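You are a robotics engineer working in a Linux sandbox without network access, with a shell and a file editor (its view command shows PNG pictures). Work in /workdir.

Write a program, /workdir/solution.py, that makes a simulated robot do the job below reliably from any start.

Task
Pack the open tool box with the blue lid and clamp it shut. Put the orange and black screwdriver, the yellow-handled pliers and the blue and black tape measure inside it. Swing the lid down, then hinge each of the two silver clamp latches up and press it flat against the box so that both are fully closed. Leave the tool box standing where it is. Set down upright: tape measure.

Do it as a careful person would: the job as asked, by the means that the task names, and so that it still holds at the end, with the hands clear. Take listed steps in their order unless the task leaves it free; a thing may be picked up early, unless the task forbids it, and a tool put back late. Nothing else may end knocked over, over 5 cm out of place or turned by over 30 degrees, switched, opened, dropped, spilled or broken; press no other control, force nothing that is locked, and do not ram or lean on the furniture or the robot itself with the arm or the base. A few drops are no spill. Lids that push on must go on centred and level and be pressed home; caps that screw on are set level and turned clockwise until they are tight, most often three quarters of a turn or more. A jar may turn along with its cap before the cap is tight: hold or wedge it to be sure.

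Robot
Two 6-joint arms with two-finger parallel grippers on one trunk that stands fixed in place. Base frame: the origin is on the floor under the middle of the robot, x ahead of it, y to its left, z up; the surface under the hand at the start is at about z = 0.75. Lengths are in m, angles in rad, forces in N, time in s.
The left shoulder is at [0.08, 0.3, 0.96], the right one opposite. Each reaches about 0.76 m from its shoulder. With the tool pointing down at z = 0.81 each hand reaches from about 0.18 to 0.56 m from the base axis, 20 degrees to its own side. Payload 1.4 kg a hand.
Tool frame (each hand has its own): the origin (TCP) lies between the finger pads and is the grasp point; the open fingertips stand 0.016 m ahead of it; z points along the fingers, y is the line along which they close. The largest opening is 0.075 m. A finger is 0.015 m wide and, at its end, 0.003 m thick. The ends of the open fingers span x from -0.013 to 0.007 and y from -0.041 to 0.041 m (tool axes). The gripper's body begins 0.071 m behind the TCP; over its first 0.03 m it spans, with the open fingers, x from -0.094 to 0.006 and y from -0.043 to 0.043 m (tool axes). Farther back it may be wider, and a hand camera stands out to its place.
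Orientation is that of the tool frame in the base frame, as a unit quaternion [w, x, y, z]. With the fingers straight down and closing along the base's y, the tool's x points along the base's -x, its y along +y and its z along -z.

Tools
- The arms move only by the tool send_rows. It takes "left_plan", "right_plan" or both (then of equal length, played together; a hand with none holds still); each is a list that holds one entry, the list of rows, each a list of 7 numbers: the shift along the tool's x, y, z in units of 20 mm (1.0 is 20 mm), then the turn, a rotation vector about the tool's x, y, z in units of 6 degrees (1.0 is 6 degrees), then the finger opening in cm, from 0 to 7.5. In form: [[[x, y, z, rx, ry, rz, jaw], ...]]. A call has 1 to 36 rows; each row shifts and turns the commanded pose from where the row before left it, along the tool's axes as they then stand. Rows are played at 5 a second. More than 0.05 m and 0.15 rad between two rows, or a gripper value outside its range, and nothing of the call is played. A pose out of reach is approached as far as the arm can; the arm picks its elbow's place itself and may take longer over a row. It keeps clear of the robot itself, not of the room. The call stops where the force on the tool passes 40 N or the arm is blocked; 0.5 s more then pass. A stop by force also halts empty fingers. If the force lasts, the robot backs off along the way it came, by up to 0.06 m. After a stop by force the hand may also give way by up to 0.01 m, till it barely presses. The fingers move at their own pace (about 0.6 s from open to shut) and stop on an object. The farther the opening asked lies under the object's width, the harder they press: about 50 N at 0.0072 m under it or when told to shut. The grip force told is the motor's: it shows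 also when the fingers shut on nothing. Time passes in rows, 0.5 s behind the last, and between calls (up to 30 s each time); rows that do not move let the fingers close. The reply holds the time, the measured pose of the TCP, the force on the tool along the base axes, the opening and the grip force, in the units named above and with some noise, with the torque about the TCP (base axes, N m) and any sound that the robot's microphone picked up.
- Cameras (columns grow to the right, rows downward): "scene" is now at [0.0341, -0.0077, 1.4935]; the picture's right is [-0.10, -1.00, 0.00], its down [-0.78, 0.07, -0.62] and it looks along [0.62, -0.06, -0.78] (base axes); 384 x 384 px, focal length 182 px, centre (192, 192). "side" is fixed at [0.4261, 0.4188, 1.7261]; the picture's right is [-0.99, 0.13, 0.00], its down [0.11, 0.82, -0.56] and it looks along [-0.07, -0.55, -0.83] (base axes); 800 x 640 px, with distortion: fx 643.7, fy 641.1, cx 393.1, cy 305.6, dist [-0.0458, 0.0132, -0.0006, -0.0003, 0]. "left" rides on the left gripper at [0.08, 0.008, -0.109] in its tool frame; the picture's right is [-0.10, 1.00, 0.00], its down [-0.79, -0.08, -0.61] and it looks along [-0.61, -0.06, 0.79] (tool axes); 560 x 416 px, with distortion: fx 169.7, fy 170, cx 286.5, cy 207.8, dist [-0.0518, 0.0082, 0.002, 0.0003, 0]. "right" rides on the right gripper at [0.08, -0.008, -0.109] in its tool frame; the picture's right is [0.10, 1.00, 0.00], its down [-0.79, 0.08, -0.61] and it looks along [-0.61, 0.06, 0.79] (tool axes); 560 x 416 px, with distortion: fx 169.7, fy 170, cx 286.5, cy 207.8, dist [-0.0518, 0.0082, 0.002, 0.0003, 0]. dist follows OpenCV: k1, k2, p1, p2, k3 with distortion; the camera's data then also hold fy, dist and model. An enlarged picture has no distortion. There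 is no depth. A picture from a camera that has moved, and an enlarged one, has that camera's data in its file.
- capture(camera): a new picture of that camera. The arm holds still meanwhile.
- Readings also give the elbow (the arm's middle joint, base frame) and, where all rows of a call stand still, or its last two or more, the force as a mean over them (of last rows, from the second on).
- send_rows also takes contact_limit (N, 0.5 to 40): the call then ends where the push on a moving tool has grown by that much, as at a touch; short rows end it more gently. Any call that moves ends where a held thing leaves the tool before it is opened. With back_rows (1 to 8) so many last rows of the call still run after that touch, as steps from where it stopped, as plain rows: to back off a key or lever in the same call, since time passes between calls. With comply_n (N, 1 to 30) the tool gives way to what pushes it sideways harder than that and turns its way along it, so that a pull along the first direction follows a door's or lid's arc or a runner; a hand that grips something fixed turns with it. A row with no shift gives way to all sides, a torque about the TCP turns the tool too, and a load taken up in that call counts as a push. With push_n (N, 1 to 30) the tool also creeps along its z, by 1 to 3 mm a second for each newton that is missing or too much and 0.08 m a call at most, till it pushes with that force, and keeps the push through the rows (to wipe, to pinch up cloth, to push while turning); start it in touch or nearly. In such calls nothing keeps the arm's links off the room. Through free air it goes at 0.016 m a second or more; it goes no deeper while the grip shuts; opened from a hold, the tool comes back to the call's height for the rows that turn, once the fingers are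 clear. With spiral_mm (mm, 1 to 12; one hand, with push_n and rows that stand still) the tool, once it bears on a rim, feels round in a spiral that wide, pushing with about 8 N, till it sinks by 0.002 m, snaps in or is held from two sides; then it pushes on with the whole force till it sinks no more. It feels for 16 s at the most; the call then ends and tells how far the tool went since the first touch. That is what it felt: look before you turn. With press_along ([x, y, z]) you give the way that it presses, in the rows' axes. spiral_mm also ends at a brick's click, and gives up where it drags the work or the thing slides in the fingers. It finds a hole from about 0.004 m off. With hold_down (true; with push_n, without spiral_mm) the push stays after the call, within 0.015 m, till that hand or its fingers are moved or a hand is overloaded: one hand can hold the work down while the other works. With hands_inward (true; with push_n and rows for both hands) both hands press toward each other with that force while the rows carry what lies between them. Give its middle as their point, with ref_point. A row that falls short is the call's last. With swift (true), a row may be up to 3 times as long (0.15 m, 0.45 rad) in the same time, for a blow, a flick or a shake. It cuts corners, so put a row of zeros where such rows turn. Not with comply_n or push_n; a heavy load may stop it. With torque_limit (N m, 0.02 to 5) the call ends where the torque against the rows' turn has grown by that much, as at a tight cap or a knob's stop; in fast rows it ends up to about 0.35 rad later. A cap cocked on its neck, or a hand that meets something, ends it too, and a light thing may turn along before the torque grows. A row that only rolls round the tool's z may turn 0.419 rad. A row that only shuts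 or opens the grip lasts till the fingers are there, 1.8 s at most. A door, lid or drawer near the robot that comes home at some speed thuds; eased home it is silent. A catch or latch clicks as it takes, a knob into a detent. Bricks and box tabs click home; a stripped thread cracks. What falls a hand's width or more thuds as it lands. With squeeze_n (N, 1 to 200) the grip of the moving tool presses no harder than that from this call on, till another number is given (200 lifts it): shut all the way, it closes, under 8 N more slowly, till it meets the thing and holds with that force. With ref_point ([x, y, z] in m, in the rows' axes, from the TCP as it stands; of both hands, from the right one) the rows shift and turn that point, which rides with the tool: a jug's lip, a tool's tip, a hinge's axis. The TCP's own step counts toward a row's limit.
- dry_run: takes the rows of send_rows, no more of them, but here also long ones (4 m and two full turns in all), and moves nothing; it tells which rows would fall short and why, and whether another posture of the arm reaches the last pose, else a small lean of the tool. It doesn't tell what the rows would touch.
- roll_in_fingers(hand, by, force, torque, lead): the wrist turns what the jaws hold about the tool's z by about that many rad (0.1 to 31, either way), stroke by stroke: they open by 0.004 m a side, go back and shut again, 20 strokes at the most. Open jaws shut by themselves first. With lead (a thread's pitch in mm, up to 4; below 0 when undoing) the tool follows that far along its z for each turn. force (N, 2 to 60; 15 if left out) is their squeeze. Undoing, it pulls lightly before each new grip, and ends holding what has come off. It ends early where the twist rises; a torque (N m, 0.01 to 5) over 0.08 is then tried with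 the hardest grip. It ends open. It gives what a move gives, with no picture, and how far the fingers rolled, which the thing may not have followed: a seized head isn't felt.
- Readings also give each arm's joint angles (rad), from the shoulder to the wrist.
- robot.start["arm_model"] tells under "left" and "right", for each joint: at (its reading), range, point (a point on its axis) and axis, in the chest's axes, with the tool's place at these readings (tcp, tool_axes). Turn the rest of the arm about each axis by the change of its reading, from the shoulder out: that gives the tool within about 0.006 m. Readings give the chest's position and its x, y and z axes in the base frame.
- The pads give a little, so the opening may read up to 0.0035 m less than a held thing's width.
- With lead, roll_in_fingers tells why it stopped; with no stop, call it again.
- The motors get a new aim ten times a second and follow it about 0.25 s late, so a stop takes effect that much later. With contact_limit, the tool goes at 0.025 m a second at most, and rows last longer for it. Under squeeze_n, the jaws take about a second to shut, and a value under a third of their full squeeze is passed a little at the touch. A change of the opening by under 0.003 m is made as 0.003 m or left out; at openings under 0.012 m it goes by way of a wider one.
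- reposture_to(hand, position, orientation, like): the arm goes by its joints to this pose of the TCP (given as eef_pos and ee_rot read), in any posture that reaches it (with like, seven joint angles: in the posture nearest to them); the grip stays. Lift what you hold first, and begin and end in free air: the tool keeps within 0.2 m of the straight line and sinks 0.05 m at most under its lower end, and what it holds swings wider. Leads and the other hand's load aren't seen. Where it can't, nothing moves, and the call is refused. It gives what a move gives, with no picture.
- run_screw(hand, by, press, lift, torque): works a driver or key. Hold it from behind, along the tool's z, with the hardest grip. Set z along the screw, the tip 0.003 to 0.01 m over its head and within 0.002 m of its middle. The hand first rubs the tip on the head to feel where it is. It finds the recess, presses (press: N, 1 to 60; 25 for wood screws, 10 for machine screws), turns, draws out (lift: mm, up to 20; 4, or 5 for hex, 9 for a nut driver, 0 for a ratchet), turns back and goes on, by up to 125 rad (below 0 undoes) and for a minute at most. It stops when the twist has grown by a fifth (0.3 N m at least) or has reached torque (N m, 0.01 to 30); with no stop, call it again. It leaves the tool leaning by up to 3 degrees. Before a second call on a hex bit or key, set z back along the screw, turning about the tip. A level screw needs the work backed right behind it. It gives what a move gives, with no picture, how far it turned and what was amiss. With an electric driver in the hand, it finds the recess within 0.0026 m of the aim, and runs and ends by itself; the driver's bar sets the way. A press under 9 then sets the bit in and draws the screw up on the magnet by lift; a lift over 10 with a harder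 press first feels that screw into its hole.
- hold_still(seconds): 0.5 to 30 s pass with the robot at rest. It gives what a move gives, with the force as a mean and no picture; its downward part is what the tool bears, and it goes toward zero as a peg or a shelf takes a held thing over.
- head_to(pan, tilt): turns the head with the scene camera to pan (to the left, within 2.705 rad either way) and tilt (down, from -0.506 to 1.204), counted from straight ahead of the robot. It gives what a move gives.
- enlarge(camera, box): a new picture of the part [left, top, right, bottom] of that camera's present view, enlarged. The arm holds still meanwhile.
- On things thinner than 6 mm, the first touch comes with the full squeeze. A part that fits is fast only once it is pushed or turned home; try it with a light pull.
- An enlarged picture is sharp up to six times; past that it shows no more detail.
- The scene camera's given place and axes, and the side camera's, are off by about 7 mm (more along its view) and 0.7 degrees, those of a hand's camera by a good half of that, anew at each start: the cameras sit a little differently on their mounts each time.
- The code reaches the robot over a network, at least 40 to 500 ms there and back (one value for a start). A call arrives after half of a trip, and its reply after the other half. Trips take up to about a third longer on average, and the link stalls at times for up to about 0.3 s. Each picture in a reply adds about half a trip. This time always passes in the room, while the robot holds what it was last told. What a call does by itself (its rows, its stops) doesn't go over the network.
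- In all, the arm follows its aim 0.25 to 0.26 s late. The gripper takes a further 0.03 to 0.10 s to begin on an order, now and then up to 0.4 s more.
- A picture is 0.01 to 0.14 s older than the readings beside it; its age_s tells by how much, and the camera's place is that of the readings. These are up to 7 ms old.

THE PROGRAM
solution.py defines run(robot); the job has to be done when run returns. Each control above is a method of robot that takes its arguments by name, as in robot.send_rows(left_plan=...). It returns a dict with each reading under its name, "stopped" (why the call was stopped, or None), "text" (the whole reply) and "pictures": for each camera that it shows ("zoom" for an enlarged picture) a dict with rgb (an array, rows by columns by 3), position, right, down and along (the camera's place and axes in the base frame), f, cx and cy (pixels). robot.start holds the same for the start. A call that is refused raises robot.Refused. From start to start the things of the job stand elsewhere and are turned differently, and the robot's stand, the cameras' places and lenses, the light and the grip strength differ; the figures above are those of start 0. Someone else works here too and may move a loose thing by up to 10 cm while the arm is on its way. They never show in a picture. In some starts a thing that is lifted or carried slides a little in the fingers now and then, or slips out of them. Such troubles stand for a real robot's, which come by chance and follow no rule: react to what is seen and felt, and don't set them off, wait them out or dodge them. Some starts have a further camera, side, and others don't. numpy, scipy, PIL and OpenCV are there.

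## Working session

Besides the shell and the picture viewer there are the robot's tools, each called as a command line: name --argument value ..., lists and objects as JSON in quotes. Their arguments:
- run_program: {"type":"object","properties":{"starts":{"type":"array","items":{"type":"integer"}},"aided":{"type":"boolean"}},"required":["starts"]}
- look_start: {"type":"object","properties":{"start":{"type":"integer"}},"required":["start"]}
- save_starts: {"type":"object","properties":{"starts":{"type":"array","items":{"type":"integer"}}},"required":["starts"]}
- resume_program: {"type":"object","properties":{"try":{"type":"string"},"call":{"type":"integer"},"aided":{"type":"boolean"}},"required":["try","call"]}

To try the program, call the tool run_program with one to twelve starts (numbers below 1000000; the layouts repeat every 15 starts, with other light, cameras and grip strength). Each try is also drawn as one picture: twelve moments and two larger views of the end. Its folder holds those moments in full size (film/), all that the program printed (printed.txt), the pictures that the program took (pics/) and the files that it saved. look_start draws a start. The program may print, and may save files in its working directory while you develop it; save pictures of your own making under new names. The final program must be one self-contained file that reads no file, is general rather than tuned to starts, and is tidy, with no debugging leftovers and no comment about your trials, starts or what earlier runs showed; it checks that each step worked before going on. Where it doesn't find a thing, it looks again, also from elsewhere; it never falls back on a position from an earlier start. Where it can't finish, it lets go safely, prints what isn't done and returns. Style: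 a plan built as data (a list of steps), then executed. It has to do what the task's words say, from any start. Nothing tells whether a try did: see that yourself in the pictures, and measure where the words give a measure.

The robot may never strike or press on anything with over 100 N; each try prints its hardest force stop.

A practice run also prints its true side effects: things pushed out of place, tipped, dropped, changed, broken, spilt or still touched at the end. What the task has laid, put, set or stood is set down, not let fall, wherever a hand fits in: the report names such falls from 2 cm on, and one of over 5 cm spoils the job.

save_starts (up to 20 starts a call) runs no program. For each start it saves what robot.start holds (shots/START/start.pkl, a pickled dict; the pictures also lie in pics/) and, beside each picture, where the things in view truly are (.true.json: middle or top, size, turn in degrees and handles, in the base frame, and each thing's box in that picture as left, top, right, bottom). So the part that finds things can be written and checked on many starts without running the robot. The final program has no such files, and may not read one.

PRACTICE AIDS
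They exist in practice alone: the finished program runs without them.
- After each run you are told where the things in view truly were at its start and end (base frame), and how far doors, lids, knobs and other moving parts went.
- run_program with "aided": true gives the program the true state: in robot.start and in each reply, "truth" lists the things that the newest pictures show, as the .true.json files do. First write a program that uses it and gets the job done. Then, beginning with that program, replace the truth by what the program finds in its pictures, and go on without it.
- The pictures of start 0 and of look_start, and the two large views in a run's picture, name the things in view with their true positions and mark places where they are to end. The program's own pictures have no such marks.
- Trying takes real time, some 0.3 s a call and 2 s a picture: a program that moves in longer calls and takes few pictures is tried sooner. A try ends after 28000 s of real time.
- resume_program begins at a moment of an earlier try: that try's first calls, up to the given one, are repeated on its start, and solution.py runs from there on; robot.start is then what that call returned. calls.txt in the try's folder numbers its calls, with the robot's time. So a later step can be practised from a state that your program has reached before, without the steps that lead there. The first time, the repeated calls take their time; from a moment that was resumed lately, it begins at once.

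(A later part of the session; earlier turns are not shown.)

```bash
cd /workdir; cat parts/30_vision.py parts/40_reach.py
```

```text
# ---------------------------------------------------------------------------------------------
# Vision: the outlines of coloured models are fitted to the edges in a picture.
# ---------------------------------------------------------------------------------------------

ON_TABLE = (0.03, 0.03, 0, 0, 0, 0.4)


def ramp(value, low, high):
    return np.clip((value - low) / (high - low), 0, 1)


class Picture:
    """A picture with its camera, and maps of how far each pixel has each colour."""

    def __init__(self, data, camera=None):
        axes = np.column_stack([data[key] for key in ('right', 'down', 'along')])
        self.camera = facing(data['position'], axes[:, 2], axes[:, 0]) if camera is None else camera
        self.focal = np.array([data['f'], data.get('fy', data['f'])])
        self.centre = np.array([data['cx'], data['cy']]) - 0.5
        self.distortion = np.array(data.get('dist', np.zeros(5)), float)
        self.size = np.array(data['rgb'].shape[1::-1])
        rgb = cv2.GaussianBlur(np.asarray(data['rgb'], np.float32), (0, 0), 0.7)
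        light = rgb.mean(axis=2)
        greyish = np.ptp(rgb, axis=2) < 0.3 * light
        self.rgb = rgb / np.median(rgb[greyish & (light >= np.percentile(light[greyish], 85))], axis=0)
        red, green, blue = np.moveaxis(np.log(self.rgb + 0.06), 2, 0)
        light = self.rgb.mean(axis=2)
        bluish, warm = ramp(blue - red, 0.15, 0.4), ramp(red - blue, 0.25, 0.55) * ramp(light, 0.1, 0.25)
        plain, reddish = (1 - bluish) * (1 - warm), ramp(red - green, 0.2, 0.35)
        self.maps = {'blue': bluish,
                     'azure': bluish * ramp(2 * (blue - green) - (green - red), 0.15, 0.35),
                     'yellow': warm * (1 - reddish),
                     'orange': warm * reddish * ramp(green - blue, 0.05, 0.2),
                     'dark': plain * ramp(light, 0.55, 0.3),
                     'light': plain * ramp(light, 0.3, 0.55)}

    @property
    def eye(self):
        return self.camera[:3, 3]

    def pixels(self, points):
        """Where points of the room show. Points far out of view get a pixel outside the picture."""
        x, y, z = np.moveaxis((points - self.eye) @ self.camera[:3, :3], -1, 0)
        hidden = 2.4 * z < np.hypot(x, y) + 0.01
        x, y = x / np.where(hidden, 1, z), y / np.where(hidden, 1, z)
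        k1, k2, p1, p2, k3 = self.distortion
        r2 = x * x + y * y
        gain = 1 + r2 * (k1 + r2 * (k2 + r2 * k3))
        bent = np.stack([x * gain + 2 * p1 * x * y + p2 * (r2 + 2 * x * x),
                         y * gain + 2 * p2 * x * y + p1 * (r2 + 2 * y * y)], axis=-1)
        return np.where(hidden[..., None], -1e4, self.centre + self.focal * bent)

    def points_at(self, pixels, height):
        """The points at a given height that show at these pixels."""
        flat = cv2.undistortPoints(((pixels - self.centre) / self.focal)[:, None], np.eye(3), self.distortion)
        rays = np.column_stack([flat[:, 0], np.ones(len(pixels))]) @ self.camera[:3, :3].T
        return self.eye + rays * (height - self.eye[2]) / np.minimum(rays[:, 2:], -1e-3)

    def shows(self, pixels):
        return np.all((pixels > 3) & (pixels < self.size - 4), axis=-1)

    @staticmethod
    def read(image, pixels):
        return cv2.remap(image, pixels.astype(np.float32), None, cv2.INTER_LINEAR, borderMode=cv2.BORDER_REPLICATE)

    def edges(self, pixels, normals, colour, reach):
        """How far along each normal the colour ends, and how clear that edge is (0 to 1).

        Where the colour goes on all the way, as with black before black, the clarity is not a number.
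        """
        gap = 5
        offsets = np.arange(-2 * reach - gap, 2 * reach + gap + 1) / 2
        track = pixels[:, None] + offsets[:, None] * normals[:, None]
        share, rgb = self.read(self.maps[colour], track), self.read(self.rgb, track)
        ending = np.clip(share[:, :-2 * gap] - share[:, 2 * gap:], 0, 1)
        contrast = np.linalg.norm(rgb[:, gap + 1:1 - gap] - rgb[:, gap - 1:-1 - gap], axis=2)
        offsets = offsets[gap:-gap]
        merit = ending * contrast * np.exp(-0.7 * (offsets / reach) ** 2)
        best = merit.argmax(axis=1)
        peak = (np.abs(np.arange(len(offsets)) - best[:, None]) <= 2) * merit ** 2 + 1e-15
        clarity = np.where(share.min(axis=1) > 0.6, np.nan, ending[np.arange(len(best)), best])
        return peak @ offsets / peak.sum(axis=1), clarity


def visible_outline(picture, solids, frame, screens, spacing):
    """Yields (solid, points, ways) for the stretches of a model's outline that the camera sees."""
    eye = carry(inverse(frame), picture.eye)[0]
    for solid in solids:
        if solid.colour is None:
            continue
        points, ways = solid.outline(eye, spacing)
        seen = picture.shows(picture.pixels(carry(frame, points)))
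        beyond = points + 1.5 / picture.focal[0] * np.cross(points - eye, ways)
        for other in solids:
            if other is not solid:
                seen &= other.entry(eye, beyond) > (1e9 if other.colour in (solid.colour, None) else 0.97)
        for screen in screens:
            seen &= screen.entry(picture.eye, carry(frame, points)) > 1
        if seen.any():
            yield solid, points[seen], ways[seen]


class Fit:
    """A model's pose, fitted to the edges in a picture.

    slack: how far the pose may be off, as shifts along and turns about the pivot's axes (the room's,
    if there is no pivot). reach: how far from the guess edges are looked for.
    support: the share of the visible outline that the picture bears out.
    """

    def __init__(self, picture, solids, guess, slack, screens=(), pivot=None, reach=0.02):
        self.picture, self.pose, self.support, self.count = picture, guess, 0.0, 0
        corners = carry(guess, np.vstack([solid.corners for solid in solids]))
        distance = np.linalg.norm(corners - picture.eye, axis=1).mean()
        spacing = np.clip(np.ptp(corners, axis=0).max() / distance / 40, 2 / picture.focal[0], 0.03)
        pivot = pose(guess[:3, 3]) if pivot is None else pivot

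        def poses(amounts):
            return pivot @ nudged(np.eye(4), *np.split(amounts * slack, 2, axis=-1)) @ inverse(pivot) @ guess

        amounts = np.zeros(6)
        for span in np.geomspace(max(reach / distance * picture.focal[0], 3), 3, 7).round().astype(int):
            self.match(solids, screens, spacing, span)
            if len(self.points) < 8:
                return
            for _ in range(3):
                misses = self.misses(poses(amounts + np.vstack([np.zeros(6), 1e-3 * np.eye(6)])))
                slopes, miss = (misses[1:] - misses[0]).T / 1e-3, misses[0]
                scale, prior = span / 3, len(miss) / 25
                weight = self.clarity / (1 + (miss / scale) ** 2) ** 2 / scale ** 2 * (np.abs(slopes).max(axis=1) < 1e3)
                amounts -= np.linalg.solve(slopes.T * weight @ slopes + prior * np.eye(6),
                                           slopes.T @ (weight * miss) + prior * amounts)
            self.pose = poses(amounts)
        self.count = len(miss)
        self.support = np.mean((np.abs(miss) < max(1.5, 0.0015 / distance * picture.focal[0])) & (self.clarity > 0.3))

    @property
    def merit(self):
        return self.support * np.sqrt(self.count)

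    def match(self, solids, screens, spacing, span):
        """Pairs points of the outline with the edges that lie across them, at most span pixels away."""
        picture, rows = self.picture, [np.zeros((0, 7))]
        for solid, points, ways in visible_outline(picture, solids, self.pose, screens, spacing):
            pixels = picture.pixels(carry(self.pose, points))
            along = unit(picture.pixels(carry(self.pose, points + 1e-5 * ways)) - pixels + 1e-12)
            normals = along[:, ::-1] * [-1, 1]
            offsets, clarity = picture.edges(pixels, normals, solid.colour, span)
            rows.append(np.column_stack([points, normals, dot(pixels, normals) + offsets, clarity])[np.isfinite(clarity)])
        rows = np.vstack(rows)
        self.points, self.normals, self.edges, self.clarity = rows[:, :3], rows[:, 3:5], rows[:, 5], rows[:, 6]

    def misses(self, frame):
        """By how many pixels the paired points miss their edges with the model at a pose."""
        return dot(self.picture.pixels(carry(frame, self.points)), self.normals) - self.edges


def best_fit(picture, solids, guesses, slack, screens=(), pivot=None, reach=0.02):
    """The fit with the most support from several guesses, polished."""
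    fits = [Fit(picture, solids, guess, slack, screens, pivot, reach) for guess in guesses]
    best = max(fits, key=lambda fit: fit.merit)
    return Fit(picture, solids, best.pose, slack, screens, pivot, reach / 2)


def search_picture(picture, solids, mark, accept, screens=()):
    """Fits a model that rests on the table to each patch of its mark's colour; gives the best fit."""
    colour, middle = mark
    height = TABLE + middle[2]
    rows, columns = np.nonzero(picture.maps[colour] > 0.6)
    if len(rows) < 8:
        return None
    pixels = np.column_stack([columns, rows])[::1 + len(rows) // 3000].astype(float)
    points = picture.points_at(pixels, height)
    points = points[accept(points)]
    size = np.ptp(np.vstack([solid.corners for solid in solids if solid.colour == colour]), axis=0).max()
    fits = []
    while len(points) >= 8 and len(fits) < 4:
        seeds = points[::1 + len(points) // 100]
        near = np.linalg.norm(points - seeds[:, None], axis=2) < size
        patch = near[near.sum(axis=1).argmax()]
        guesses = pose(points[patch].mean(axis=0)) @ turn(Z, np.arange(12) * 30 * DEG) @ pose(-np.array(middle))
        fits.append(best_fit(picture, solids, guesses, ON_TABLE, screens, reach=0.25 * size))
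        points = points[~patch]
    return max(fits, key=lambda fit: fit.merit, default=None)


# ---------------------------------------------------------------------------------------------
# Reach and clearance
# ---------------------------------------------------------------------------------------------

WIDE = 0.075
DOWN = facing(np.zeros(3), -Z, -X)


class Kinematics:
    """Closed-form inverse kinematics of one arm, with its sizes taken from the robot's own model."""

    def __init__(self, model, chest):
        points, axes = np.array(model['point']) + chest, np.array(model['axis'])
        tool = facing(np.array(model['tcp']) + chest, *np.array(model['tool_axes'])[[2, 0]])
        wrist = points[6] + axes[6] * dot(points[5] - points[6], axes[6])
        joints = [0, 1, 3, 4, 5, 6]
        self.base = np.append(points[0, :2], points[1, 2])
        self.shoulder = np.linalg.norm(points[1] - self.base)
        self.upper, self.fore, self.link = np.linalg.norm(np.diff([*points[[1, 3, 4]], wrist], axis=0), axis=1)
        self.wrist = carry(inverse(tool), wrist)[0]
        self.signs = np.round([axes[0, 2], -1, -1, -1, axes[5, 0], -axes[6, 2]])
        self.zeros = np.array(model['at'])[joints] - self.signs * self.solve(tool)[0]
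        self.low, self.high = np.array(model['range'])[joints].T
        self.points, self.axes, self.home = points[joints], axes[joints], np.array(model['at'])[joints]

    def solve(self, tool):
        """The joints' angles, the reach to spare, and the places of elbow, forearm's end and wrist motor."""
        wrist, z = carry(tool, self.wrist)[..., 0, :], tool[..., :3, 2]
        out = unit((wrist - self.base) * [1, 1, 0])
        across = np.cross(Z, out)
        link = unit(z - dot(z, across)[..., None] * across)
        shoulder, end = self.base + self.shoulder * out, wrist - self.link * link
        far, high = dot(end - shoulder, out), (end - shoulder)[..., 2]
        span = np.hypot(far, high)
        bend = (self.upper ** 2 + span ** 2 - self.fore ** 2) / (2 * self.upper * span)
        upper = np.arctan2(high, far) + np.arccos(np.clip(bend, -1, 1))
        fore = np.arctan2(high - self.upper * np.sin(upper), far - self.upper * np.cos(upper))
        back = np.cross(across, link)
        angles = np.stack([np.arctan2(out[..., 1], out[..., 0]), upper, wrap(fore - upper),
                           wrap(np.arctan2(link[..., 2], dot(link, out)) - fore),
                           np.arcsin(np.clip(dot(z, across), -1, 1)),
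                           np.arctan2(dot(np.cross(z, back), tool[..., :3, 0]), dot(back, tool[..., :3, 0]))], -1)
        elbow = shoulder + self.upper * (np.cos(upper)[..., None] * out + np.sin(upper)[..., None] * Z)
        return angles, self.upper + self.fore - span, np.stack([elbow, end, wrist - 0.07 * back], axis=-2)

    def joints(self, tool):
        return self.zeros + self.signs * self.solve(tool)[0]

    def margin(self, tool, offsets):
        """The room to the nearest joint limit in rad, with 0.1 m of spare reach counting as 1 rad."""
        angles, spare, _ = self.solve(tool)
        angles = self.zeros + self.signs * angles + offsets
        return np.minimum(np.minimum(angles - self.low, self.high - angles).min(axis=-1), 10 * spare)

    def bent(self, tool, offsets):
        """Where the tool gets to from a pose when the joints turn on by the offsets."""
        turns = self.joints(tool) - self.home
        steps = [pose(self.points) @ pose(np.zeros(3), rotation(self.axes * angles[:, None])) @ pose(-self.points)
                 for angles in (turns + offsets, turns)]
        return np.linalg.multi_dot(steps[0]) @ inverse(np.linalg.multi_dot(steps[1])) @ tool

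    def balls(self, tool, opening):
        """Centres and radii of balls that cover the hand and the forearm."""
        hand = hand_balls(opening)
        mix = np.array([[0.75, 0.25, 0], [0.5, 0.5, 0], [0.25, 0.75, 0], [0, 1, 0], [0, 0, 1]])
        centres = np.concatenate([carry(tool, hand[:, :3]), mix @ self.solve(tool)[2]], axis=-2)
        return centres, np.append(hand[:, 3], [0.045, 0.045, 0.045, 0.05, 0.045])


def hand_balls(opening):
    """Rows of (x, y, z, radius) in the tool frame; the bulky parts include a margin."""
    finger = [(0.003 - 0.001 * k, opening / 2 + radius - 0.001, z, radius, 0.003 + slant)
              for k, (z, radius, slant) in enumerate([(0.013, 0.0025, 0), (0.005, 0.0035, 0.007),
                                                      (-0.005, 0.0055, 0.015), (-0.018, 0.008, 0.025),
                                                      (-0.035, 0.011, 0.042), (-0.058, 0.015, 0.072)])]
    fingers_ = [(x, side * y, z, radius) for side in (-1, 1) for front, y, z, radius, slant in finger
                for x in np.linspace(front, -slant, 2 + int(slant / 0.022))]
    body = [(x, y, -0.083, 0.027) for x in (-0.012, -0.044, -0.076) for y in (-0.028, 0, 0.028)]
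    rest = [(-0.044, 0, -0.12, 0.04), (-0.044, 0, -0.166, 0.045), (0.015, 0, -0.125, 0.02),
            (0.05, 0, -0.125, 0.02), (0.088, 0, -0.117, 0.03)]
    return np.array(fingers_ + body + rest)


class Obstacle:
    """A cuboid to keep clear of."""

    def __init__(self, frame, xs, ys, zs):
        low, high = np.array([xs, ys, zs]).T
        self.inward, self.half = inverse(frame @ pose((low + high) / 2)), (high - low) / 2

    def distance(self, points):
        beyond = np.abs(self.inward[:3, :3] @ points.reshape(-1, 3).T + self.inward[:3, 3:]) - self.half[:, None]
        distance = np.sqrt(np.sum(np.maximum(beyond, 0) ** 2, axis=0)) + np.minimum(beyond.max(axis=0), 0)
        return distance.reshape(points.shape[:-1])


PLATFORM = Obstacle(np.eye(4), (-0.07, 0.18), (-0.42, 0.42), (0.815, 0.89))


def box_obstacles(box, lid, latches):
    return [Obstacle(box, *wall) for wall in WALLS] + [
        Obstacle(box @ lid_frame(lid), (-BOX_X, BOX_X), (-0.202, 0), (0, LID_THICK)),
        Obstacle(box @ lid_frame(lid), (-0.07, 0.07), (-0.112, -0.092), (0, 0.085))] + [
        Obstacle(box @ latch_frame(side, angle), (-0.025, 0.025), (-0.023, 0.004), (-0.005, 0.052))
        for side, angle in latches.items()]


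def thing_obstacles(thing, place):
    groups = [[solid.corners for solid in thing.solids if (solid.colour is None) == plain] for plain in (False, True)]
    return [Obstacle(place, *zip(corners.min(axis=0), corners.max(axis=0)))
            for corners in (np.vstack(group) for group in groups if group)]


def clearance(centres, radii, obstacles):
    least = np.ones(centres.shape[:-2])
    for obstacle in obstacles:
        least = np.minimum(least, (obstacle.distance(centres) - radii).min(axis=-1))
    return least
```

```bash
cd /workdir; cat parts/50_arm.py parts/60_planning.py
```

```text
# ---------------------------------------------------------------------------------------------
# The arms
# ---------------------------------------------------------------------------------------------

class Trouble(Exception):
    """Something did not go as planned. The step is taken up again from what is seen."""


class Calibration:
    """What an arm's readings don't tell: how its base is shifted, its joints are offset and its camera sits."""

    SPREAD = np.array([0.012, 0.012, 0.004] + [0.02, 0.025, 0.025, 0.05, 0.035, 0.07] + [0.004] * 3 + [0.005] * 3)

    def __init__(self, kinematics, mount):
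        self.kinematics, self.nominal_mount, self.views = kinematics, mount, []
        self.adopt(np.zeros(15))

    def adopt(self, amounts):
        self.amounts = amounts
        self.base, self.offsets, by, spin = np.split(amounts * self.SPREAD, [3, 9, 12])
        self.mount = nudged(self.nominal_mount, by, spin)

    def true(self, reading):
        return moved(self.kinematics.bent(reading, self.offsets), self.base)

    def read(self, tool):
        return self.kinematics.bent(moved(tool, -self.base), -self.offsets)

    def add(self, fit, reading=None, frame=np.eye(4)):
        """Learns from the fit of a model of known frame; without a reading, the model is part of the hand."""
        self.views.append((fit, reading, frame))
        self.adopt(least_squares(self.misses, self.amounts, loss='soft_l1', ftol=1e-4).x)

    def misses(self, amounts):
        self.adopt(amounts)
        misses = [amounts]
        for fit, reading, frame in self.views:
            camera = self.mount if reading is None else self.true(reading) @ self.mount
            miss = fit.misses(fit.picture.camera @ inverse(camera) @ frame)
            trust = fit.clarity * (np.abs(fit.misses(fit.pose)) < 2)
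            misses.append(miss * np.sqrt(trust * 25 / fit.count))
        return np.concatenate(misses)


class Arm:
    """One arm with its camera. Poses given to it are true ones: it allows for the error of its readings."""

    def __init__(self, robot, side):
        start = robot.start
        self.robot, self.side = robot, side
        self.kinematics = Kinematics(start['arm_model'][side], np.array(start['chest position']))
        self.take(start)
        self.aim, self.jaw = self.reading, WIDE
        self.error, self.lag = np.zeros((2, 3)), np.zeros((2, 3))
        self.mount = inverse(self.reading) @ Picture(start['pictures'][side]).camera
        self.calibration, self.calibrated = Calibration(self.kinematics, self.mount), False
        self.load = np.zeros((0, 4))
        outward = np.sign(self.kinematics.base[1])
        self.rest = pose(self.kinematics.base + [0.29, 0.09 * outward, 0.04]) @ turn(Y, -15 * DEG) @ DOWN

    def take(self, reply):
        w, x, y, z = reply[self.side + '_ee_rot']
        self.reading = pose(reply[self.side + '_eef_pos'], Rotation.from_quat([x, y, z, w]).as_matrix())
        self.opening, self.text = float(reply[self.side + '_opening']), reply.get('text', '')

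    @property
    def pose(self):
        return nudged(self.calibration.true(self.reading), *self.error)

    def as_read(self, tool):
        return self.calibration.read(nudged(tool, *-self.error))

    def margin(self, tool):
        return self.kinematics.margin(moved(tool, -self.calibration.base), -self.calibration.offsets)

    def room(self, tool, obstacles, opening, ground=TABLE):
        """The least distance from the arm and its load to the obstacles, and from its bulk to the ground."""
        centres, radii = self.kinematics.balls(tool, opening)
        above = np.where(radii > 0.009, centres[..., 2] - radii - ground + 0.01, 1).min(axis=-1)
        room = np.minimum(above, clearance(centres, radii, obstacles))
        if len(self.load):
            room = np.minimum(room, clearance(carry(tool, self.load[:, :3]), self.load[:, 3], obstacles))
        return room

    def rating(self, tool, obstacles, opening, allowance=0.0):
        """1 or more where a pose has ample reach and room, below 0 where it cannot be taken."""
        rating = self.margin(tool) / 0.25
        near = rating > -0.5
        rating[near] = np.minimum(rating[near], (self.room(tool[near], obstacles, opening) + allowance) / 0.015)
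        return rating

    def play(self, aims, **options):
        """Sends one row for each commanded pose."""
        heard = ''
        for first in range(0, len(aims), 36):
            chunk = np.array([self.aim, *aims[first:first + 36]])
            by, spin = (np.einsum('ni,nij->nj', step, chunk[:-1, :3, :3])
                        for step in difference(chunk[:-1], chunk[1:]))
            rows = np.column_stack([by / 0.02, spin / (6 * DEG), np.full(len(by), min(100 * self.jaw, 7.5))])
            reply = self.robot.send_rows(**{self.side + '_plan': [rows.tolist()]}, **options)
            self.take(reply)
            heard += self.text
            if reply['stopped']:
                self.aim, self.lag = self.reading, np.zeros((2, 3))
                raise Trouble(f'the {self.side} arm stopped: {reply["stopped"]}')
            self.aim = chunk[-1]
        self.text = heard

    def move(self, *goals, step=0.03):
        """Goes through the goals in straight lines, by at most a step in each row."""
        aims = [self.aim]
        for goal in goals:
            aims.extend(between(aims[-1], nudged(self.as_read(goal), *self.lag), step, min(0.13, 8 * step)))
        self.play(aims[1:])

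    def settle(self, goal, tolerance=0.0015, rounds=4, weights=(1, 1, 1)):
        """Aims beyond the goal until the soft joints have really brought the hand there."""
        for _ in range(rounds):
            by, spin = difference(self.pose, goal)
            by = by * weights
            if np.linalg.norm(by) < tolerance and np.linalg.norm(spin) < 10 * tolerance:
                break
            self.lag = np.clip(self.lag + 0.9 * np.array([by, spin]), [[-0.03], [-0.15]], [[0.03], [0.15]])
            self.move(goal, step=0.02)

    def lower(self, goal):
        """Goes straight down to a pose, and on until the hand or its load rests on something."""
        self.settle(moved(goal, 0.02 * Z), weights=(1, 1, 0))
        heights = [self.pose[2, 3]]
        for height in np.arange(0.014, -0.035, -0.006):
            aim = moved(goal, height * Z)
            self.move(aim)
            heights.append(self.pose[2, 3])
            if height < 0 and heights[-3] - heights[-1] < 0.004:
                return
            if heights[-1] > goal[2, 3] + 0.003:
                self.lag[:, :2] += 0.6 * np.array(difference(self.pose, aim))[:, :2]
        raise Trouble(f'the {self.side} hand met nothing to rest on')

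    def grip(self, opening, force=200, rows=3):
        self.jaw = opening
        self.play([self.aim] * rows, squeeze_n=force)

    def look(self):
        """A picture from the hand, with its camera where it is believed to be."""
        picture = Picture(self.robot.capture(camera=self.side)['pictures'][self.side])
        self.reading = picture.camera @ inverse(self.mount)
        picture.camera = self.pose @ self.calibration.mount
        return picture

    def screens(self):
        return hand_screens(self.pose, self.opening)

    def learn(self, solids, frame, screens):
        """Improves the calibration by how the fingers and a thing of known place show. Tells whether that does."""
        picture = self.look()
        about, spins = pose(picture.eye), 4 * DEG * np.vstack([np.zeros(3), np.eye(3), -np.eye(3)])
        guesses = nudged(about, np.zeros(3), spins) @ inverse(about) @ frame
        far = best_fit(picture, solids, guesses, [0.02] * 3 + [0.1] * 3, self.screens() + screens, self.pose, 0.03)
        near = Fit(picture, fingers(self.opening), self.pose, [0.005] * 3 + [0] * 3, reach=0.01)
        if near.support > 0.7 and near.count > 20:
            self.calibration.add(near)
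        shows = far.support > 0.55 and far.count > 50
        if shows:
            self.calibration.add(far, self.reading, frame)
        return shows

    def sight(self, solids, frame, screens):
        """Takes out what error is left in this posture, by how a thing of known place shows. Gives the picture."""
        self.error[:] = 0
        picture = self.look()
        fit = Fit(picture, solids, frame, [0.003] * 3 + [0.006] * 3, self.screens() + screens, self.pose, 0.015)
        if fit.support > 0.5:
            correction = frame @ inverse(fit.pose)
            self.error[:] = difference(self.pose, correction @ self.pose)
            picture.camera = correction @ picture.camera
        return picture


# ---------------------------------------------------------------------------------------------
# Planning
# ---------------------------------------------------------------------------------------------

def search(cost, bounds, count, climbers):
    """The cheapest point within the bounds that ever fewer climbers, with ever shorter steps, find."""
    random = np.random.default_rng(0)
    low, high = np.array(bounds, float).T
    points = random.uniform(low, high, (count, len(low)))
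    costs = cost(points)
    for stride, keep in zip(np.geomspace(0.15, 0.008, 14), np.geomspace(climbers, 2, 14).astype(int)):
        points = points[np.argsort(costs)[:keep], None]
        steps = random.normal(size=(keep, max(12, 3 * climbers // keep), len(low)))
        steps[:, 0] = 0
        tries = np.clip(points + stride * (high - low) * steps, low, high)
        costs = cost(tries.reshape(-1, len(low))).reshape(keep, -1)
        points, costs = tries[np.arange(keep), costs.argmin(axis=1)], costs.min(axis=1)
    return points[costs.argmin()]


def shortfall(*ratings):
    """A cost that grows as ratings fall below ample."""
    return sum(np.maximum(1.4 - rating, 0) ** 2 for rating in ratings)


def route(arm, start, goal, obstacles, opening):
    """Poses that lead from start to goal: up and out, across above the table's clutter, down and in."""
    share = np.linspace(0, 1, 11)[1:, None]

    def paths(points):
        first, last = (nudged(end, part[:, :3], part[:, 3:] @ np.eye(3)[:2])[:, None]
                       for end, part in ((start, points[:, :5]), (goal, points[:, 5:10])))
        by, spin = difference(first, last)
        long_way = points[:, None, 13:] > 0.8
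        spin = spin * np.where(long_way, 1 - 2 * np.pi / np.linalg.norm(spin + 1e-9, axis=2, keepdims=True), 1)
        across = nudged(first, share * by + np.sin(np.pi * share) * points[:, None, 10:13], share * spin)
        legs = [nudged(a, *(share[1::2] * d for d in difference(a, b))) for a, b in ((start, first), (last, goal))]
        return np.concatenate([legs[0], across, legs[1]], axis=1), np.linalg.norm(spin[:, 0], axis=1)

    def cost(points):
        poses, spin = paths(points)
        ground = TABLE + np.array([0.0] * 4 + [0.07] * 11 + [0.0] * 5)
        room = arm.room(poses, obstacles, opening, ground[:, None])
        room = np.minimum(room, np.where(ground > TABLE, poses[..., 2, 3] - ground, 1))
        length = np.linalg.norm(np.diff(poses[..., :3, 3], axis=1), axis=2).sum(axis=1)
        length += np.linalg.norm(points[:, :3], axis=1) / 5
        turning = spin + np.abs(points[:, [3, 4, 8, 9]]).sum(axis=1)
        return shortfall(arm.margin(poses) / 0.15, room / 0.025).sum(axis=1) + 12 * length + 0.8 * turning

    via = [(-0.06, 0.06), (-0.06, 0.06), (0, 0.2), (-0.35, 0.35), (-0.35, 0.35)]
    best = search(cost, via + via + [(-0.12, 0.12), (-0.12, 0.12), (0, 0.12), (0, 1)], count=300, climbers=12)
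    path = paths(best[None])[0][0]
    ends = np.array([start, goal])
    if (arm.margin(path).min() < min(arm.margin(ends).min(), 0.05) - 0.05
            or arm.room(path, obstacles, opening).min() < min(arm.room(ends, obstacles, opening).min(), 0.005) - 0.005):
        raise Trouble(f'no clear way for the {arm.side} arm')
    return path


def grasps(thing, points):
    """The tool's pose in the thing's frame as it closes, and as it holds, from (flip, tilt, lean, twist, along)."""
    flip, tilt, lean, twist, along = points[:, :5].T
    waist, hand = shift(along, 0, thing.waist), turn(Y, tilt) @ turn(Z, flip) @ shift(z=0.016) @ DOWN
    if thing.upright:
        # Flat sides line up with the pads, so the closing fingers rock the thing onto its outer edge.
        edge = shift(0, -np.sign(lean) * thing.width / 2, 0)
        return edge @ turn(X, lean) @ inverse(edge) @ waist @ hand, waist @ hand
    # The lower fingertip goes down to the table, and the closing fingers take the twist out.
    depth = thing.waist - 0.005 * np.abs(np.sin(tilt)) - thing.opening / 2 * np.abs(np.sin(lean))
    hand = turn(X, lean) @ shift(z=-depth / np.cos(lean)) @ hand
    return waist @ turn(Z, twist) @ hand, waist @ hand


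@dataclass
class Transfer:
    """A way to move a thing: the grasp in its frame, and where it is to rest and the tool to be for that."""
    arm: Arm
    grasp: np.ndarray
    held: np.ndarray
    rest: np.ndarray
    release: np.ndarray
    rating: float
    cost: float


def plan_transfer(arm, flip, thing, place, obstacles, area, bounds, merit):
    """The best grasp of a thing at its place, together with a resting pose within bounds in the area's frame.

    Without a place, any grasp will do. merit(rests) gives a further rating and a cost of resting poses.
    """
    balls = np.array(thing.balls)

    def judge(points):
        grasp, held = grasps(thing, points)
        x, y, yaw, rock = points[:, 5:].T
        rest = area @ shift(x, y) @ turn(Z, yaw)
        release = rest @ shift(z=0.015) @ turn(X, rock) @ shift(z=-0.015) @ held
        rest_rating, rest_cost = merit(rest)
        ratings = [arm.rating(release, obstacles, thing.width + 0.016),
                   arm.margin(moved(release, 0.12 * Z)) / 0.25 + 0.7,
                   clearance(carry(rest, balls[:, :3]), balls[:, 3], obstacles) / 0.015, rest_rating]
        if place is not None:
            ratings.append(arm.rating(place @ grasp, obstacles, thing.opening, 0.01 * thing.upright))
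        style = 0.2 * points[:, 1] ** 2 + (points[:, [2, 3, 4, 8]] / ([*thing.leeway, thing.rock] + np.float64(1e-9))) ** 2 @ [0.1, 0.25, 0.1, 0.05]
        return grasp, held, rest, release, np.min(ratings, axis=0), shortfall(*ratings) + style + rest_cost

    limits = [(flip, flip), (-45 * DEG, 45 * DEG), *((-most, most) for most in thing.leeway),
              *bounds, (-4, 4), (-thing.rock, thing.rock)]
    best = search(lambda points: judge(points)[-1], limits, count=3000, climbers=50)
    return Transfer(arm, *(value[0] for value in judge(best[None])))


def plan_packing(arms, thing, place, obstacles, box, later, bare):
    """A transfer into the box or, where no grasp serves both ends, to the table for a better grasp.

    later: the things whose berths are to stay free. bare(points) tells where the table is free.
    """
    balls = np.array(thing.balls)
    reserved = [Obstacle(box, *other.berth, (-RIM, RIM)) for other in later]

    def options(start, area, bounds, merit):
        return sorted((plan_transfer(arm, flip, thing, start, obstacles, area, bounds, merit)
                       for arm in arms for flip in (0, np.pi)), key=lambda transfer: transfer.cost)

    def in_box(rest):
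        centres = carry(rest, balls[:, :3])
        off_spot = centres.mean(axis=1) - carry(box, [*np.mean(thing.berth, axis=1), 0])
        return 1.2 + clearance(centres, balls[:, 3], reserved) / 0.02, 40 * dot(off_spot[:, :2], off_spot[:, :2])

    floor, inside = box @ shift(z=WALL), [(-BOX_X, BOX_X), (-BOX_Y, BOX_Y)]
    direct = options(place, floor, inside, in_box)[0]
    if direct.rating > 0.7:
        return direct
    sequels = options(None, floor, inside, in_box)

    def on_table(rest):
        rating = np.max([np.minimum(sequel.rating, sequel.arm.rating(rest @ sequel.grasp, obstacles, thing.opening))
                         for sequel in sequels], axis=0)
        return np.minimum(rating, 2 - 8 * (1 - bare(carry(rest, balls[:, :3] * [1.2, 2, 0]))).mean(axis=1)), 0

    staged = options(place, box, [(-0.26, 0.12), (-0.32, -0.13)], on_table)[0]
    return staged if staged.rating > direct.rating + 0.15 else direct


def plan_sweep(arms, poses, choices, bounds, obstacles, opening):
    """The arm and the run of poses, from a family poses(points), that has most reach and room.

    A point begins with one of the choices; its other numbers lie within bounds, best in their middle.
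    """
    def best(arm, choice):
        def cost(points):
            off_middle = (points[:, len(choice):] - np.mean(bounds, axis=1)) / np.ptp(bounds, axis=1)
            return shortfall(arm.rating(poses(points), obstacles, opening).min(axis=1)) + dot(off_middle, off_middle)

        point = search(cost, [(value, value) for value in choice] + bounds, count=100, climbers=4)[None]
        return cost(point)[0], arm, poses(point)[0]

    _, arm, sweep = min((best(arm, choice) for arm in arms for choice in choices), key=lambda option: option[0])
    if arm.rating(sweep, obstacles, opening).min() < 0:
        raise Trouble('neither arm can get there')
    return arm, sweep


def by_fingertip(tip, flip):
    """The pose of a wide open hand whose lower fingertip has a given pose, with y toward the upper one."""
    return tip @ shift(0, WIDE / 2, -0.016) @ turn(Z, flip)


def lid_sweep(box, lid, points):
    """Open fingers astride an end of the lid, from its angle down, from (end, flip, slant, dip, radius).

    The lid comes to rest on the lower finger, whose tip ends just above the box's rim.
    """
    end, flip, slant, dip, radius = points.T[..., None]
    gap = (WIDE - LID_THICK) / 2
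    angles = np.linspace(lid, (gap + 0.004) / radius[:, 0], 13, axis=1)
    tips = (lid_frame(angles) @ shift(end * (BOX_X - 0.02), -radius, -gap) @ turn(Z, np.pi / 2 + end * (np.pi / 2 - slant))
            @ turn(Y, dip * np.cos(angles)) @ facing(np.zeros(3), X, Y))
    return box @ by_fingertip(tips, flip)


def lifting_sweep(box, side, latch, points):
    """A pinch on the edges of a latch that swings it up, from (flip, first pitch, last pitch, yaw)."""
    flip, first, last, yaw = points.T[..., None]
    share = np.linspace(0, 1, 7)
    spots = carry(latch_frame(side, latch + share * (LATCH_RAISED - latch)), [0, -0.0095, 0.045])[:, 0]
    return (box @ pose(spots) @ turn(Z, yaw) @ turn(-X, first + share * (last - first))
            @ facing(-0.007 * Y, Y, -Z) @ turn(Z, flip))


def clamping_sweep(box, side, points):
    """The lower fingertip slides in under a raised latch's lip while the upper one goes over the lid."""
    flip, pitch = points.T[..., None]
    ys, zs, flatter = np.array([(-0.175, 0.119, 5 * DEG), (-0.134, 0.12, 5 * DEG), (-0.119, 0.128, 0)]).T
    tips = shift(side * LATCH_X, ys, zs) @ turn(-X, pitch - flatter) @ facing(np.zeros(3), Y, -X)
    return box @ by_fingertip(tips, flip)
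```

```bash
cd /workdir; cat parts/70_scene.py parts/80_job.py
```

```text
# ---------------------------------------------------------------------------------------------
# The scene
# ---------------------------------------------------------------------------------------------

class Scene:
    """Where the tool box and the things are. The head's camera, levelled on the box, sets the frame."""

    def __init__(self, robot):
        self.robot = robot
        self.box, self.lid, self.latches = None, LID_OPEN, {-1: LATCH_OPEN, 1: LATCH_OPEN}
        self.places = {}
        self.picture, self.window, self.camera_error = None, None, np.eye(4)

    def solids(self):
        return tool_box(self.lid, self.latches)

    def box_screens(self):
        return [solid.placed(self.box) for solid in [block(*wall) for wall in WALLS] + self.solids()[1:]]

    def thing_screens(self, but=None):
        return [solid.placed(place) for thing, place in self.places.items() if thing is not but for solid in thing.solids]

    def obstacles(self, but=None):
        return [PLATFORM, *box_obstacles(self.box, self.lid, self.latches),
                *(obstacle for thing, place in self.places.items() if thing is not but
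                  for obstacle in thing_obstacles(thing, place))]

    def inside(self, thing):
        return thing in self.places and bool(np.all(
            np.abs(carry(inverse(self.box) @ self.places[thing], np.array(thing.balls)[:, :3])[:, :2]) < [BOX_X, BOX_Y]))

    def bare(self, points):
        """How surely the table shows, and nothing else, at these points."""
        return self.picture.read(self.picture.maps['light'], self.picture.pixels(points))

    def find_box(self, screens):
        """Looks about for the open box, then sets the window on it and levels the camera."""
        pan, tilt = self.robot.start['head pan, tilt']
        mark = ('blue', carry(lid_frame(self.lid), [0, -BOX_Y, LID_THICK / 2])[0])
        for more_pan, more_tilt in ((0, 0), (0.5, -0.1), (-0.5, -0.1)):
            self.robot.head_to(pan=pan + more_pan, tilt=tilt + more_tilt)
            whole = Picture(self.robot.capture(camera='scene')['pictures']['scene'])
            fit = search_picture(whole, self.solids(), mark, lambda points: np.linalg.norm(points[:, :2], axis=1) < 1.1, screens)
            if fit and fit.support > 0.4:
                break
        else:
            raise Trouble('the tool box is nowhere to be seen')
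        self.box = fit.pose
        around = whole.pixels(carry(self.box @ turn(Z, np.arange(12) * 30 * DEG), [0.45, 0, 0])[:, 0])
        self.window = np.clip([around.min(axis=0), around.max(axis=0)], 0, whole.size).astype(int).ravel().tolist()
        self.look(screens)
        seen = Fit(self.picture, self.solids(), self.box, [0.007] * 3 + [0.012] * 3, screens, self.picture.camera)
        self.camera_error = self.box @ inverse(seen.pose)

    def look(self, screens):
        """Takes a picture, and finds the box and the angle of its lid in it."""
        self.picture = Picture(self.robot.enlarge(camera='scene', box=self.window)['pictures']['zoom'])
        self.picture.camera = self.camera_error @ self.picture.camera
        fits = {lid: Fit(self.picture, tool_box(lid, self.latches), self.box, ON_TABLE, screens, reach=0.03)
                for lid in np.linspace(0, LID_OPEN, 8)}
        lid = max(fits, key=lambda lid: fits[lid].support)
        if fits[lid].support < 0.3:
            raise Trouble('the tool box does not show clearly')
        self.lid, self.box = lid, Fit(self.picture, tool_box(lid, self.latches), fits[lid].pose, ON_TABLE, screens, reach=0.01).pose

    def find(self, thing, picture, screens):
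        """Searches a picture for a thing near the box. Tells whether it is there."""
        fit = search_picture(picture, thing.solids, thing.mark,
                             lambda points: np.linalg.norm(points - self.box[:3, 3], axis=1) < 0.5,
                             self.box_screens() + screens)
        found = fit is not None and fit.support > 0.4
        if found:
            self.places[thing] = fit.pose
        return found


# ---------------------------------------------------------------------------------------------
# The job
# ---------------------------------------------------------------------------------------------

class Job:
    """The actions that the plan is made of. Each begins with both arms at rest."""

    def __init__(self, robot):
        self.arms = [Arm(robot, side) for side in ('left', 'right')]
        self.scene = Scene(robot)
        self.packed, self.clamped = set(), set()

    def screens(self):
        return [screen for arm in self.arms for screen in arm.screens()]

    def sight(self, arm, but=None):
        return arm.sight(self.scene.solids(), self.scene.box, self.scene.thing_screens(but))

    def travel(self, arm, goal, opening, look):
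        """Takes a hand to a goal. It looks before the way gets tight, and again at the goal."""
        obstacles = self.scene.obstacles()
        path = route(arm, arm.pose, goal, obstacles, opening)
        roomy = arm.room(path, obstacles, opening) > 0.03
        split = max(np.nonzero(roomy)[0], default=0) + 1
        arm.move(*path[:split])
        look()
        arm.settle(path[split - 1], tolerance=0.004, rounds=2)
        if split < len(path):
            arm.move(*path[split:], step=0.015)
        arm.settle(goal, tolerance=0.003, rounds=2)
        return look()

    def stand_back(self):
        """Brings both hands, open and empty, to rest, and takes a look at the scene."""
        for arm in self.arms:
            if np.linalg.norm(difference(arm.pose, arm.rest)[0]) > 0.05:
                arm.lag[:] = 0
                if self.scene.box is None:
                    arm.move(moved(arm.pose, 0.1 * Z), arm.rest)
                else:
                    arm.move(*route(arm, arm.pose, arm.rest, self.scene.obstacles(), arm.opening))
                arm.grip(WIDE)
        if self.scene.box is None:
            self.scene.find_box(self.screens())
        self.scene.look(self.screens())
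        for thing in THINGS:
            if thing not in self.packed:
                self.scene.places.pop(thing, None)
                if self.scene.find(thing, self.scene.picture, self.screens()) and self.scene.inside(thing):
                    self.packed.add(thing)

    def survey(self):
        for arm in self.arms:
            arm.find_mount()

    def pack(self, thing):
        """Takes a thing into the box, or to a place on the table from where it can be taken there."""
        scene = self.scene
        if thing not in scene.places:
            raise Trouble(f'the {thing.name} is nowhere to be seen')
        later = [other for other in THINGS if other is not thing and other not in self.packed]
        transfer = plan_packing(self.arms, thing, scene.places[thing], scene.obstacles(thing), scene.box, later, scene.bare)
        if transfer.rating < 0:
            raise Trouble(f'the {thing.name} is out of reach')
        self.pick(thing, transfer)
        self.put(thing, transfer)

    def pick(self, thing, transfer):
        arm, places = transfer.arm, self.scene.places
        planned = places[thing]

        def look():
            picture = self.sight(arm)
            guesses = moved(places[thing], 0.012 * np.array([0 * X, X, -X, Y, -Y]))
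            fit = best_fit(picture, thing.solids, guesses, ON_TABLE, arm.screens() + self.scene.box_screens(), reach=0.012)
            by, spin = difference(planned, fit.pose)
            if fit.support < 0.35 or np.linalg.norm(by) > 0.03 or np.linalg.norm(spin) > 15 * DEG:
                raise Trouble(f'the {thing.name} is not where it was')
            places[thing] = fit.pose

        arm.jaw = thing.opening
        self.travel(arm, moved(planned @ transfer.grasp, 0.045 * Z), thing.opening, look)
        grasp = places.pop(thing) @ transfer.grasp
        if thing.upright:
            arm.settle(moved(grasp, 0.04 * Z))
            arm.move(grasp, step=0.008)
            arm.settle(grasp)
        else:
            arm.lower(grasp)
        arm.grip(0, rows=5)
        if abs(arm.opening - thing.width) > 0.008:
            arm.grip(thing.opening)
            arm.move(moved(grasp, 0.045 * Z), step=0.01)
            raise Trouble(f'the fingers missed the {thing.name}')
        balls = np.array(thing.balls)
        arm.load = np.column_stack([carry(inverse(transfer.held), balls[:, :3]), balls[:, 3]])
        arm.move(moved(grasp, 0.03 * Z), step=0.008)

    def put(self, thing, transfer):
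        arm = transfer.arm

        def look():
            held = [solid.placed(arm.pose @ inverse(transfer.held)) for solid in thing.solids]
            arm.sight(self.scene.solids(), self.scene.box, self.scene.thing_screens() + held)

        try:
            self.travel(arm, moved(transfer.release, 0.03 * Z), thing.width, look)
            arm.lower(transfer.release)
        finally:
            arm.load = np.zeros((0, 4))
        arm.grip(thing.width + 0.018, rows=4)
        arm.move(moved(transfer.release, 0.045 * Z), step=0.01)
        self.scene.places[thing] = transfer.rest

    def shut_lid(self):
        scene = self.scene
        obstacles = [PLATFORM, Obstacle(scene.box, (-BOX_X, BOX_X), (-BOX_Y, BOX_Y), (0, RIM - 0.02))]
        arm, sweep = plan_sweep(self.arms, partial(lid_sweep, scene.box, scene.lid),
                                [(end, flip) for end in (-1, 1) for flip in (0, np.pi)],
                                [(0, 45 * DEG), (15 * DEG, 33 * DEG), (0.14, 0.18)], obstacles, WIDE)
        entry = sweep[0] @ shift(z=-0.05)
        self.travel(arm, entry, WIDE, partial(self.sight, arm))
        arm.settle(entry)
        arm.move(sweep[0], step=0.01)
        arm.settle(sweep[0], tolerance=0.003, rounds=2)
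        for stretch in np.split(sweep[1:], [4, 7, 10]):
            arm.move(*stretch, step=0.008)
            arm.settle(stretch[-1], tolerance=0.003, rounds=2)
        away = -unit(sweep[-1][:3, 2] * [1, 1, 0])
        arm.move(moved(sweep[-1], 0.04 * away), step=0.003)
        arm.move(moved(sweep[-1], 0.08 * away + 0.02 * Z), step=0.01)
        scene.lid = 0

    def raise_latch(self, side):
        scene = self.scene
        obstacles = [PLATFORM, Obstacle(scene.box, (-BOX_X, BOX_X), (0.01 - BOX_Y, BOX_Y), (0, RIM + LID_THICK))]
        arm, sweep = plan_sweep(self.arms, partial(lifting_sweep, scene.box, side, scene.latches[side]), [(0,), (np.pi,)],
                                [(20 * DEG, 80 * DEG), (20 * DEG, 70 * DEG), (-10 * DEG, 10 * DEG)], obstacles, 0.064)
        entry = sweep[0] @ shift(z=-0.035)
        arm.jaw = 0.064
        self.travel(arm, entry, arm.jaw, partial(self.sight, arm))
        arm.settle(entry)
        arm.move(sweep[0], step=0.008)
        arm.settle(sweep[0])
        arm.grip(0, force=6, rows=8)
        if abs(arm.opening - 0.04) < 0.006:
            for stretch in np.split(sweep[1:], 3):
                arm.move(*stretch, step=0.005)
                arm.settle(stretch[-1], tolerance=0.003, rounds=2)
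            scene.latches[side] = LATCH_RAISED
        arm.grip(0.064, rows=4)
        arm.move(arm.pose @ shift(z=-0.04), step=0.01)

    def clamp_latch(self, side):
        scene = self.scene
        arm, sweep = plan_sweep(self.arms, partial(clamping_sweep, scene.box, side), [(0,), (np.pi,)],
                                [(31 * DEG, 39 * DEG)], [PLATFORM], WIDE)
        self.travel(arm, sweep[0], WIDE, partial(self.sight, arm))
        arm.settle(sweep[0])
        for goal in sweep[1:]:
            arm.move(goal, step=0.005)
            arm.settle(goal, tolerance=0.002, rounds=2)
        for force in (8, 14, 20, 26, 33, 40):
            arm.grip(0, force=force, rows=5)
            if 'click' in arm.text:
                self.clamped.add(side)
                scene.latches[side] = 0
                break
        arm.grip(WIDE, rows=4)
        arm.move(*sweep[1::-1], step=0.008)


@dataclass
class Step:
    title: str
    action: Callable[[], None]
    done: Callable[[], bool]
    attempts: int = 4


def build_plan(job):
    scene = job.scene
    plan = [Step('find the tool box', job.survey, lambda: scene.box is not None and all(arm.mount_support for arm in job.arms))]
    plan += [Step(f'put the {thing.name} in the box', partial(job.pack, thing), partial(job.packed.__contains__, thing), 6)
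             for thing in THINGS]
    plan += [Step('swing the lid down', job.shut_lid, lambda: scene.lid == 0)]
    for side, name in ((-1, 'left'), (1, 'right')):
        plan += [Step(f'hinge the {name} latch up', partial(job.raise_latch, side),
                      lambda side=side: scene.latches[side] < 30 * DEG),
                 Step(f'press the {name} latch flat', partial(job.clamp_latch, side), partial(job.clamped.__contains__, side))]
    return plan


def carry_out(job, step):
    """Tries a step until its check holds. Tells whether it does."""
    for _ in range(step.attempts):
        for part in (step.action, job.stand_back):
            try:
                part()
            except Trouble as trouble:
                print(f'While trying to {step.title}: {trouble}.')
        if step.done():
            return True
    return False


def run(robot):
    job = Job(robot)
    plan = build_plan(job)
    for index, step in enumerate(plan):
        if not (step.done() or carry_out(job, step)):
            print('Not done: ' + '; '.join(left.title for left in plan[index:]) + '.')
            return
    print('The tool box is packed and clamped shut.')
```

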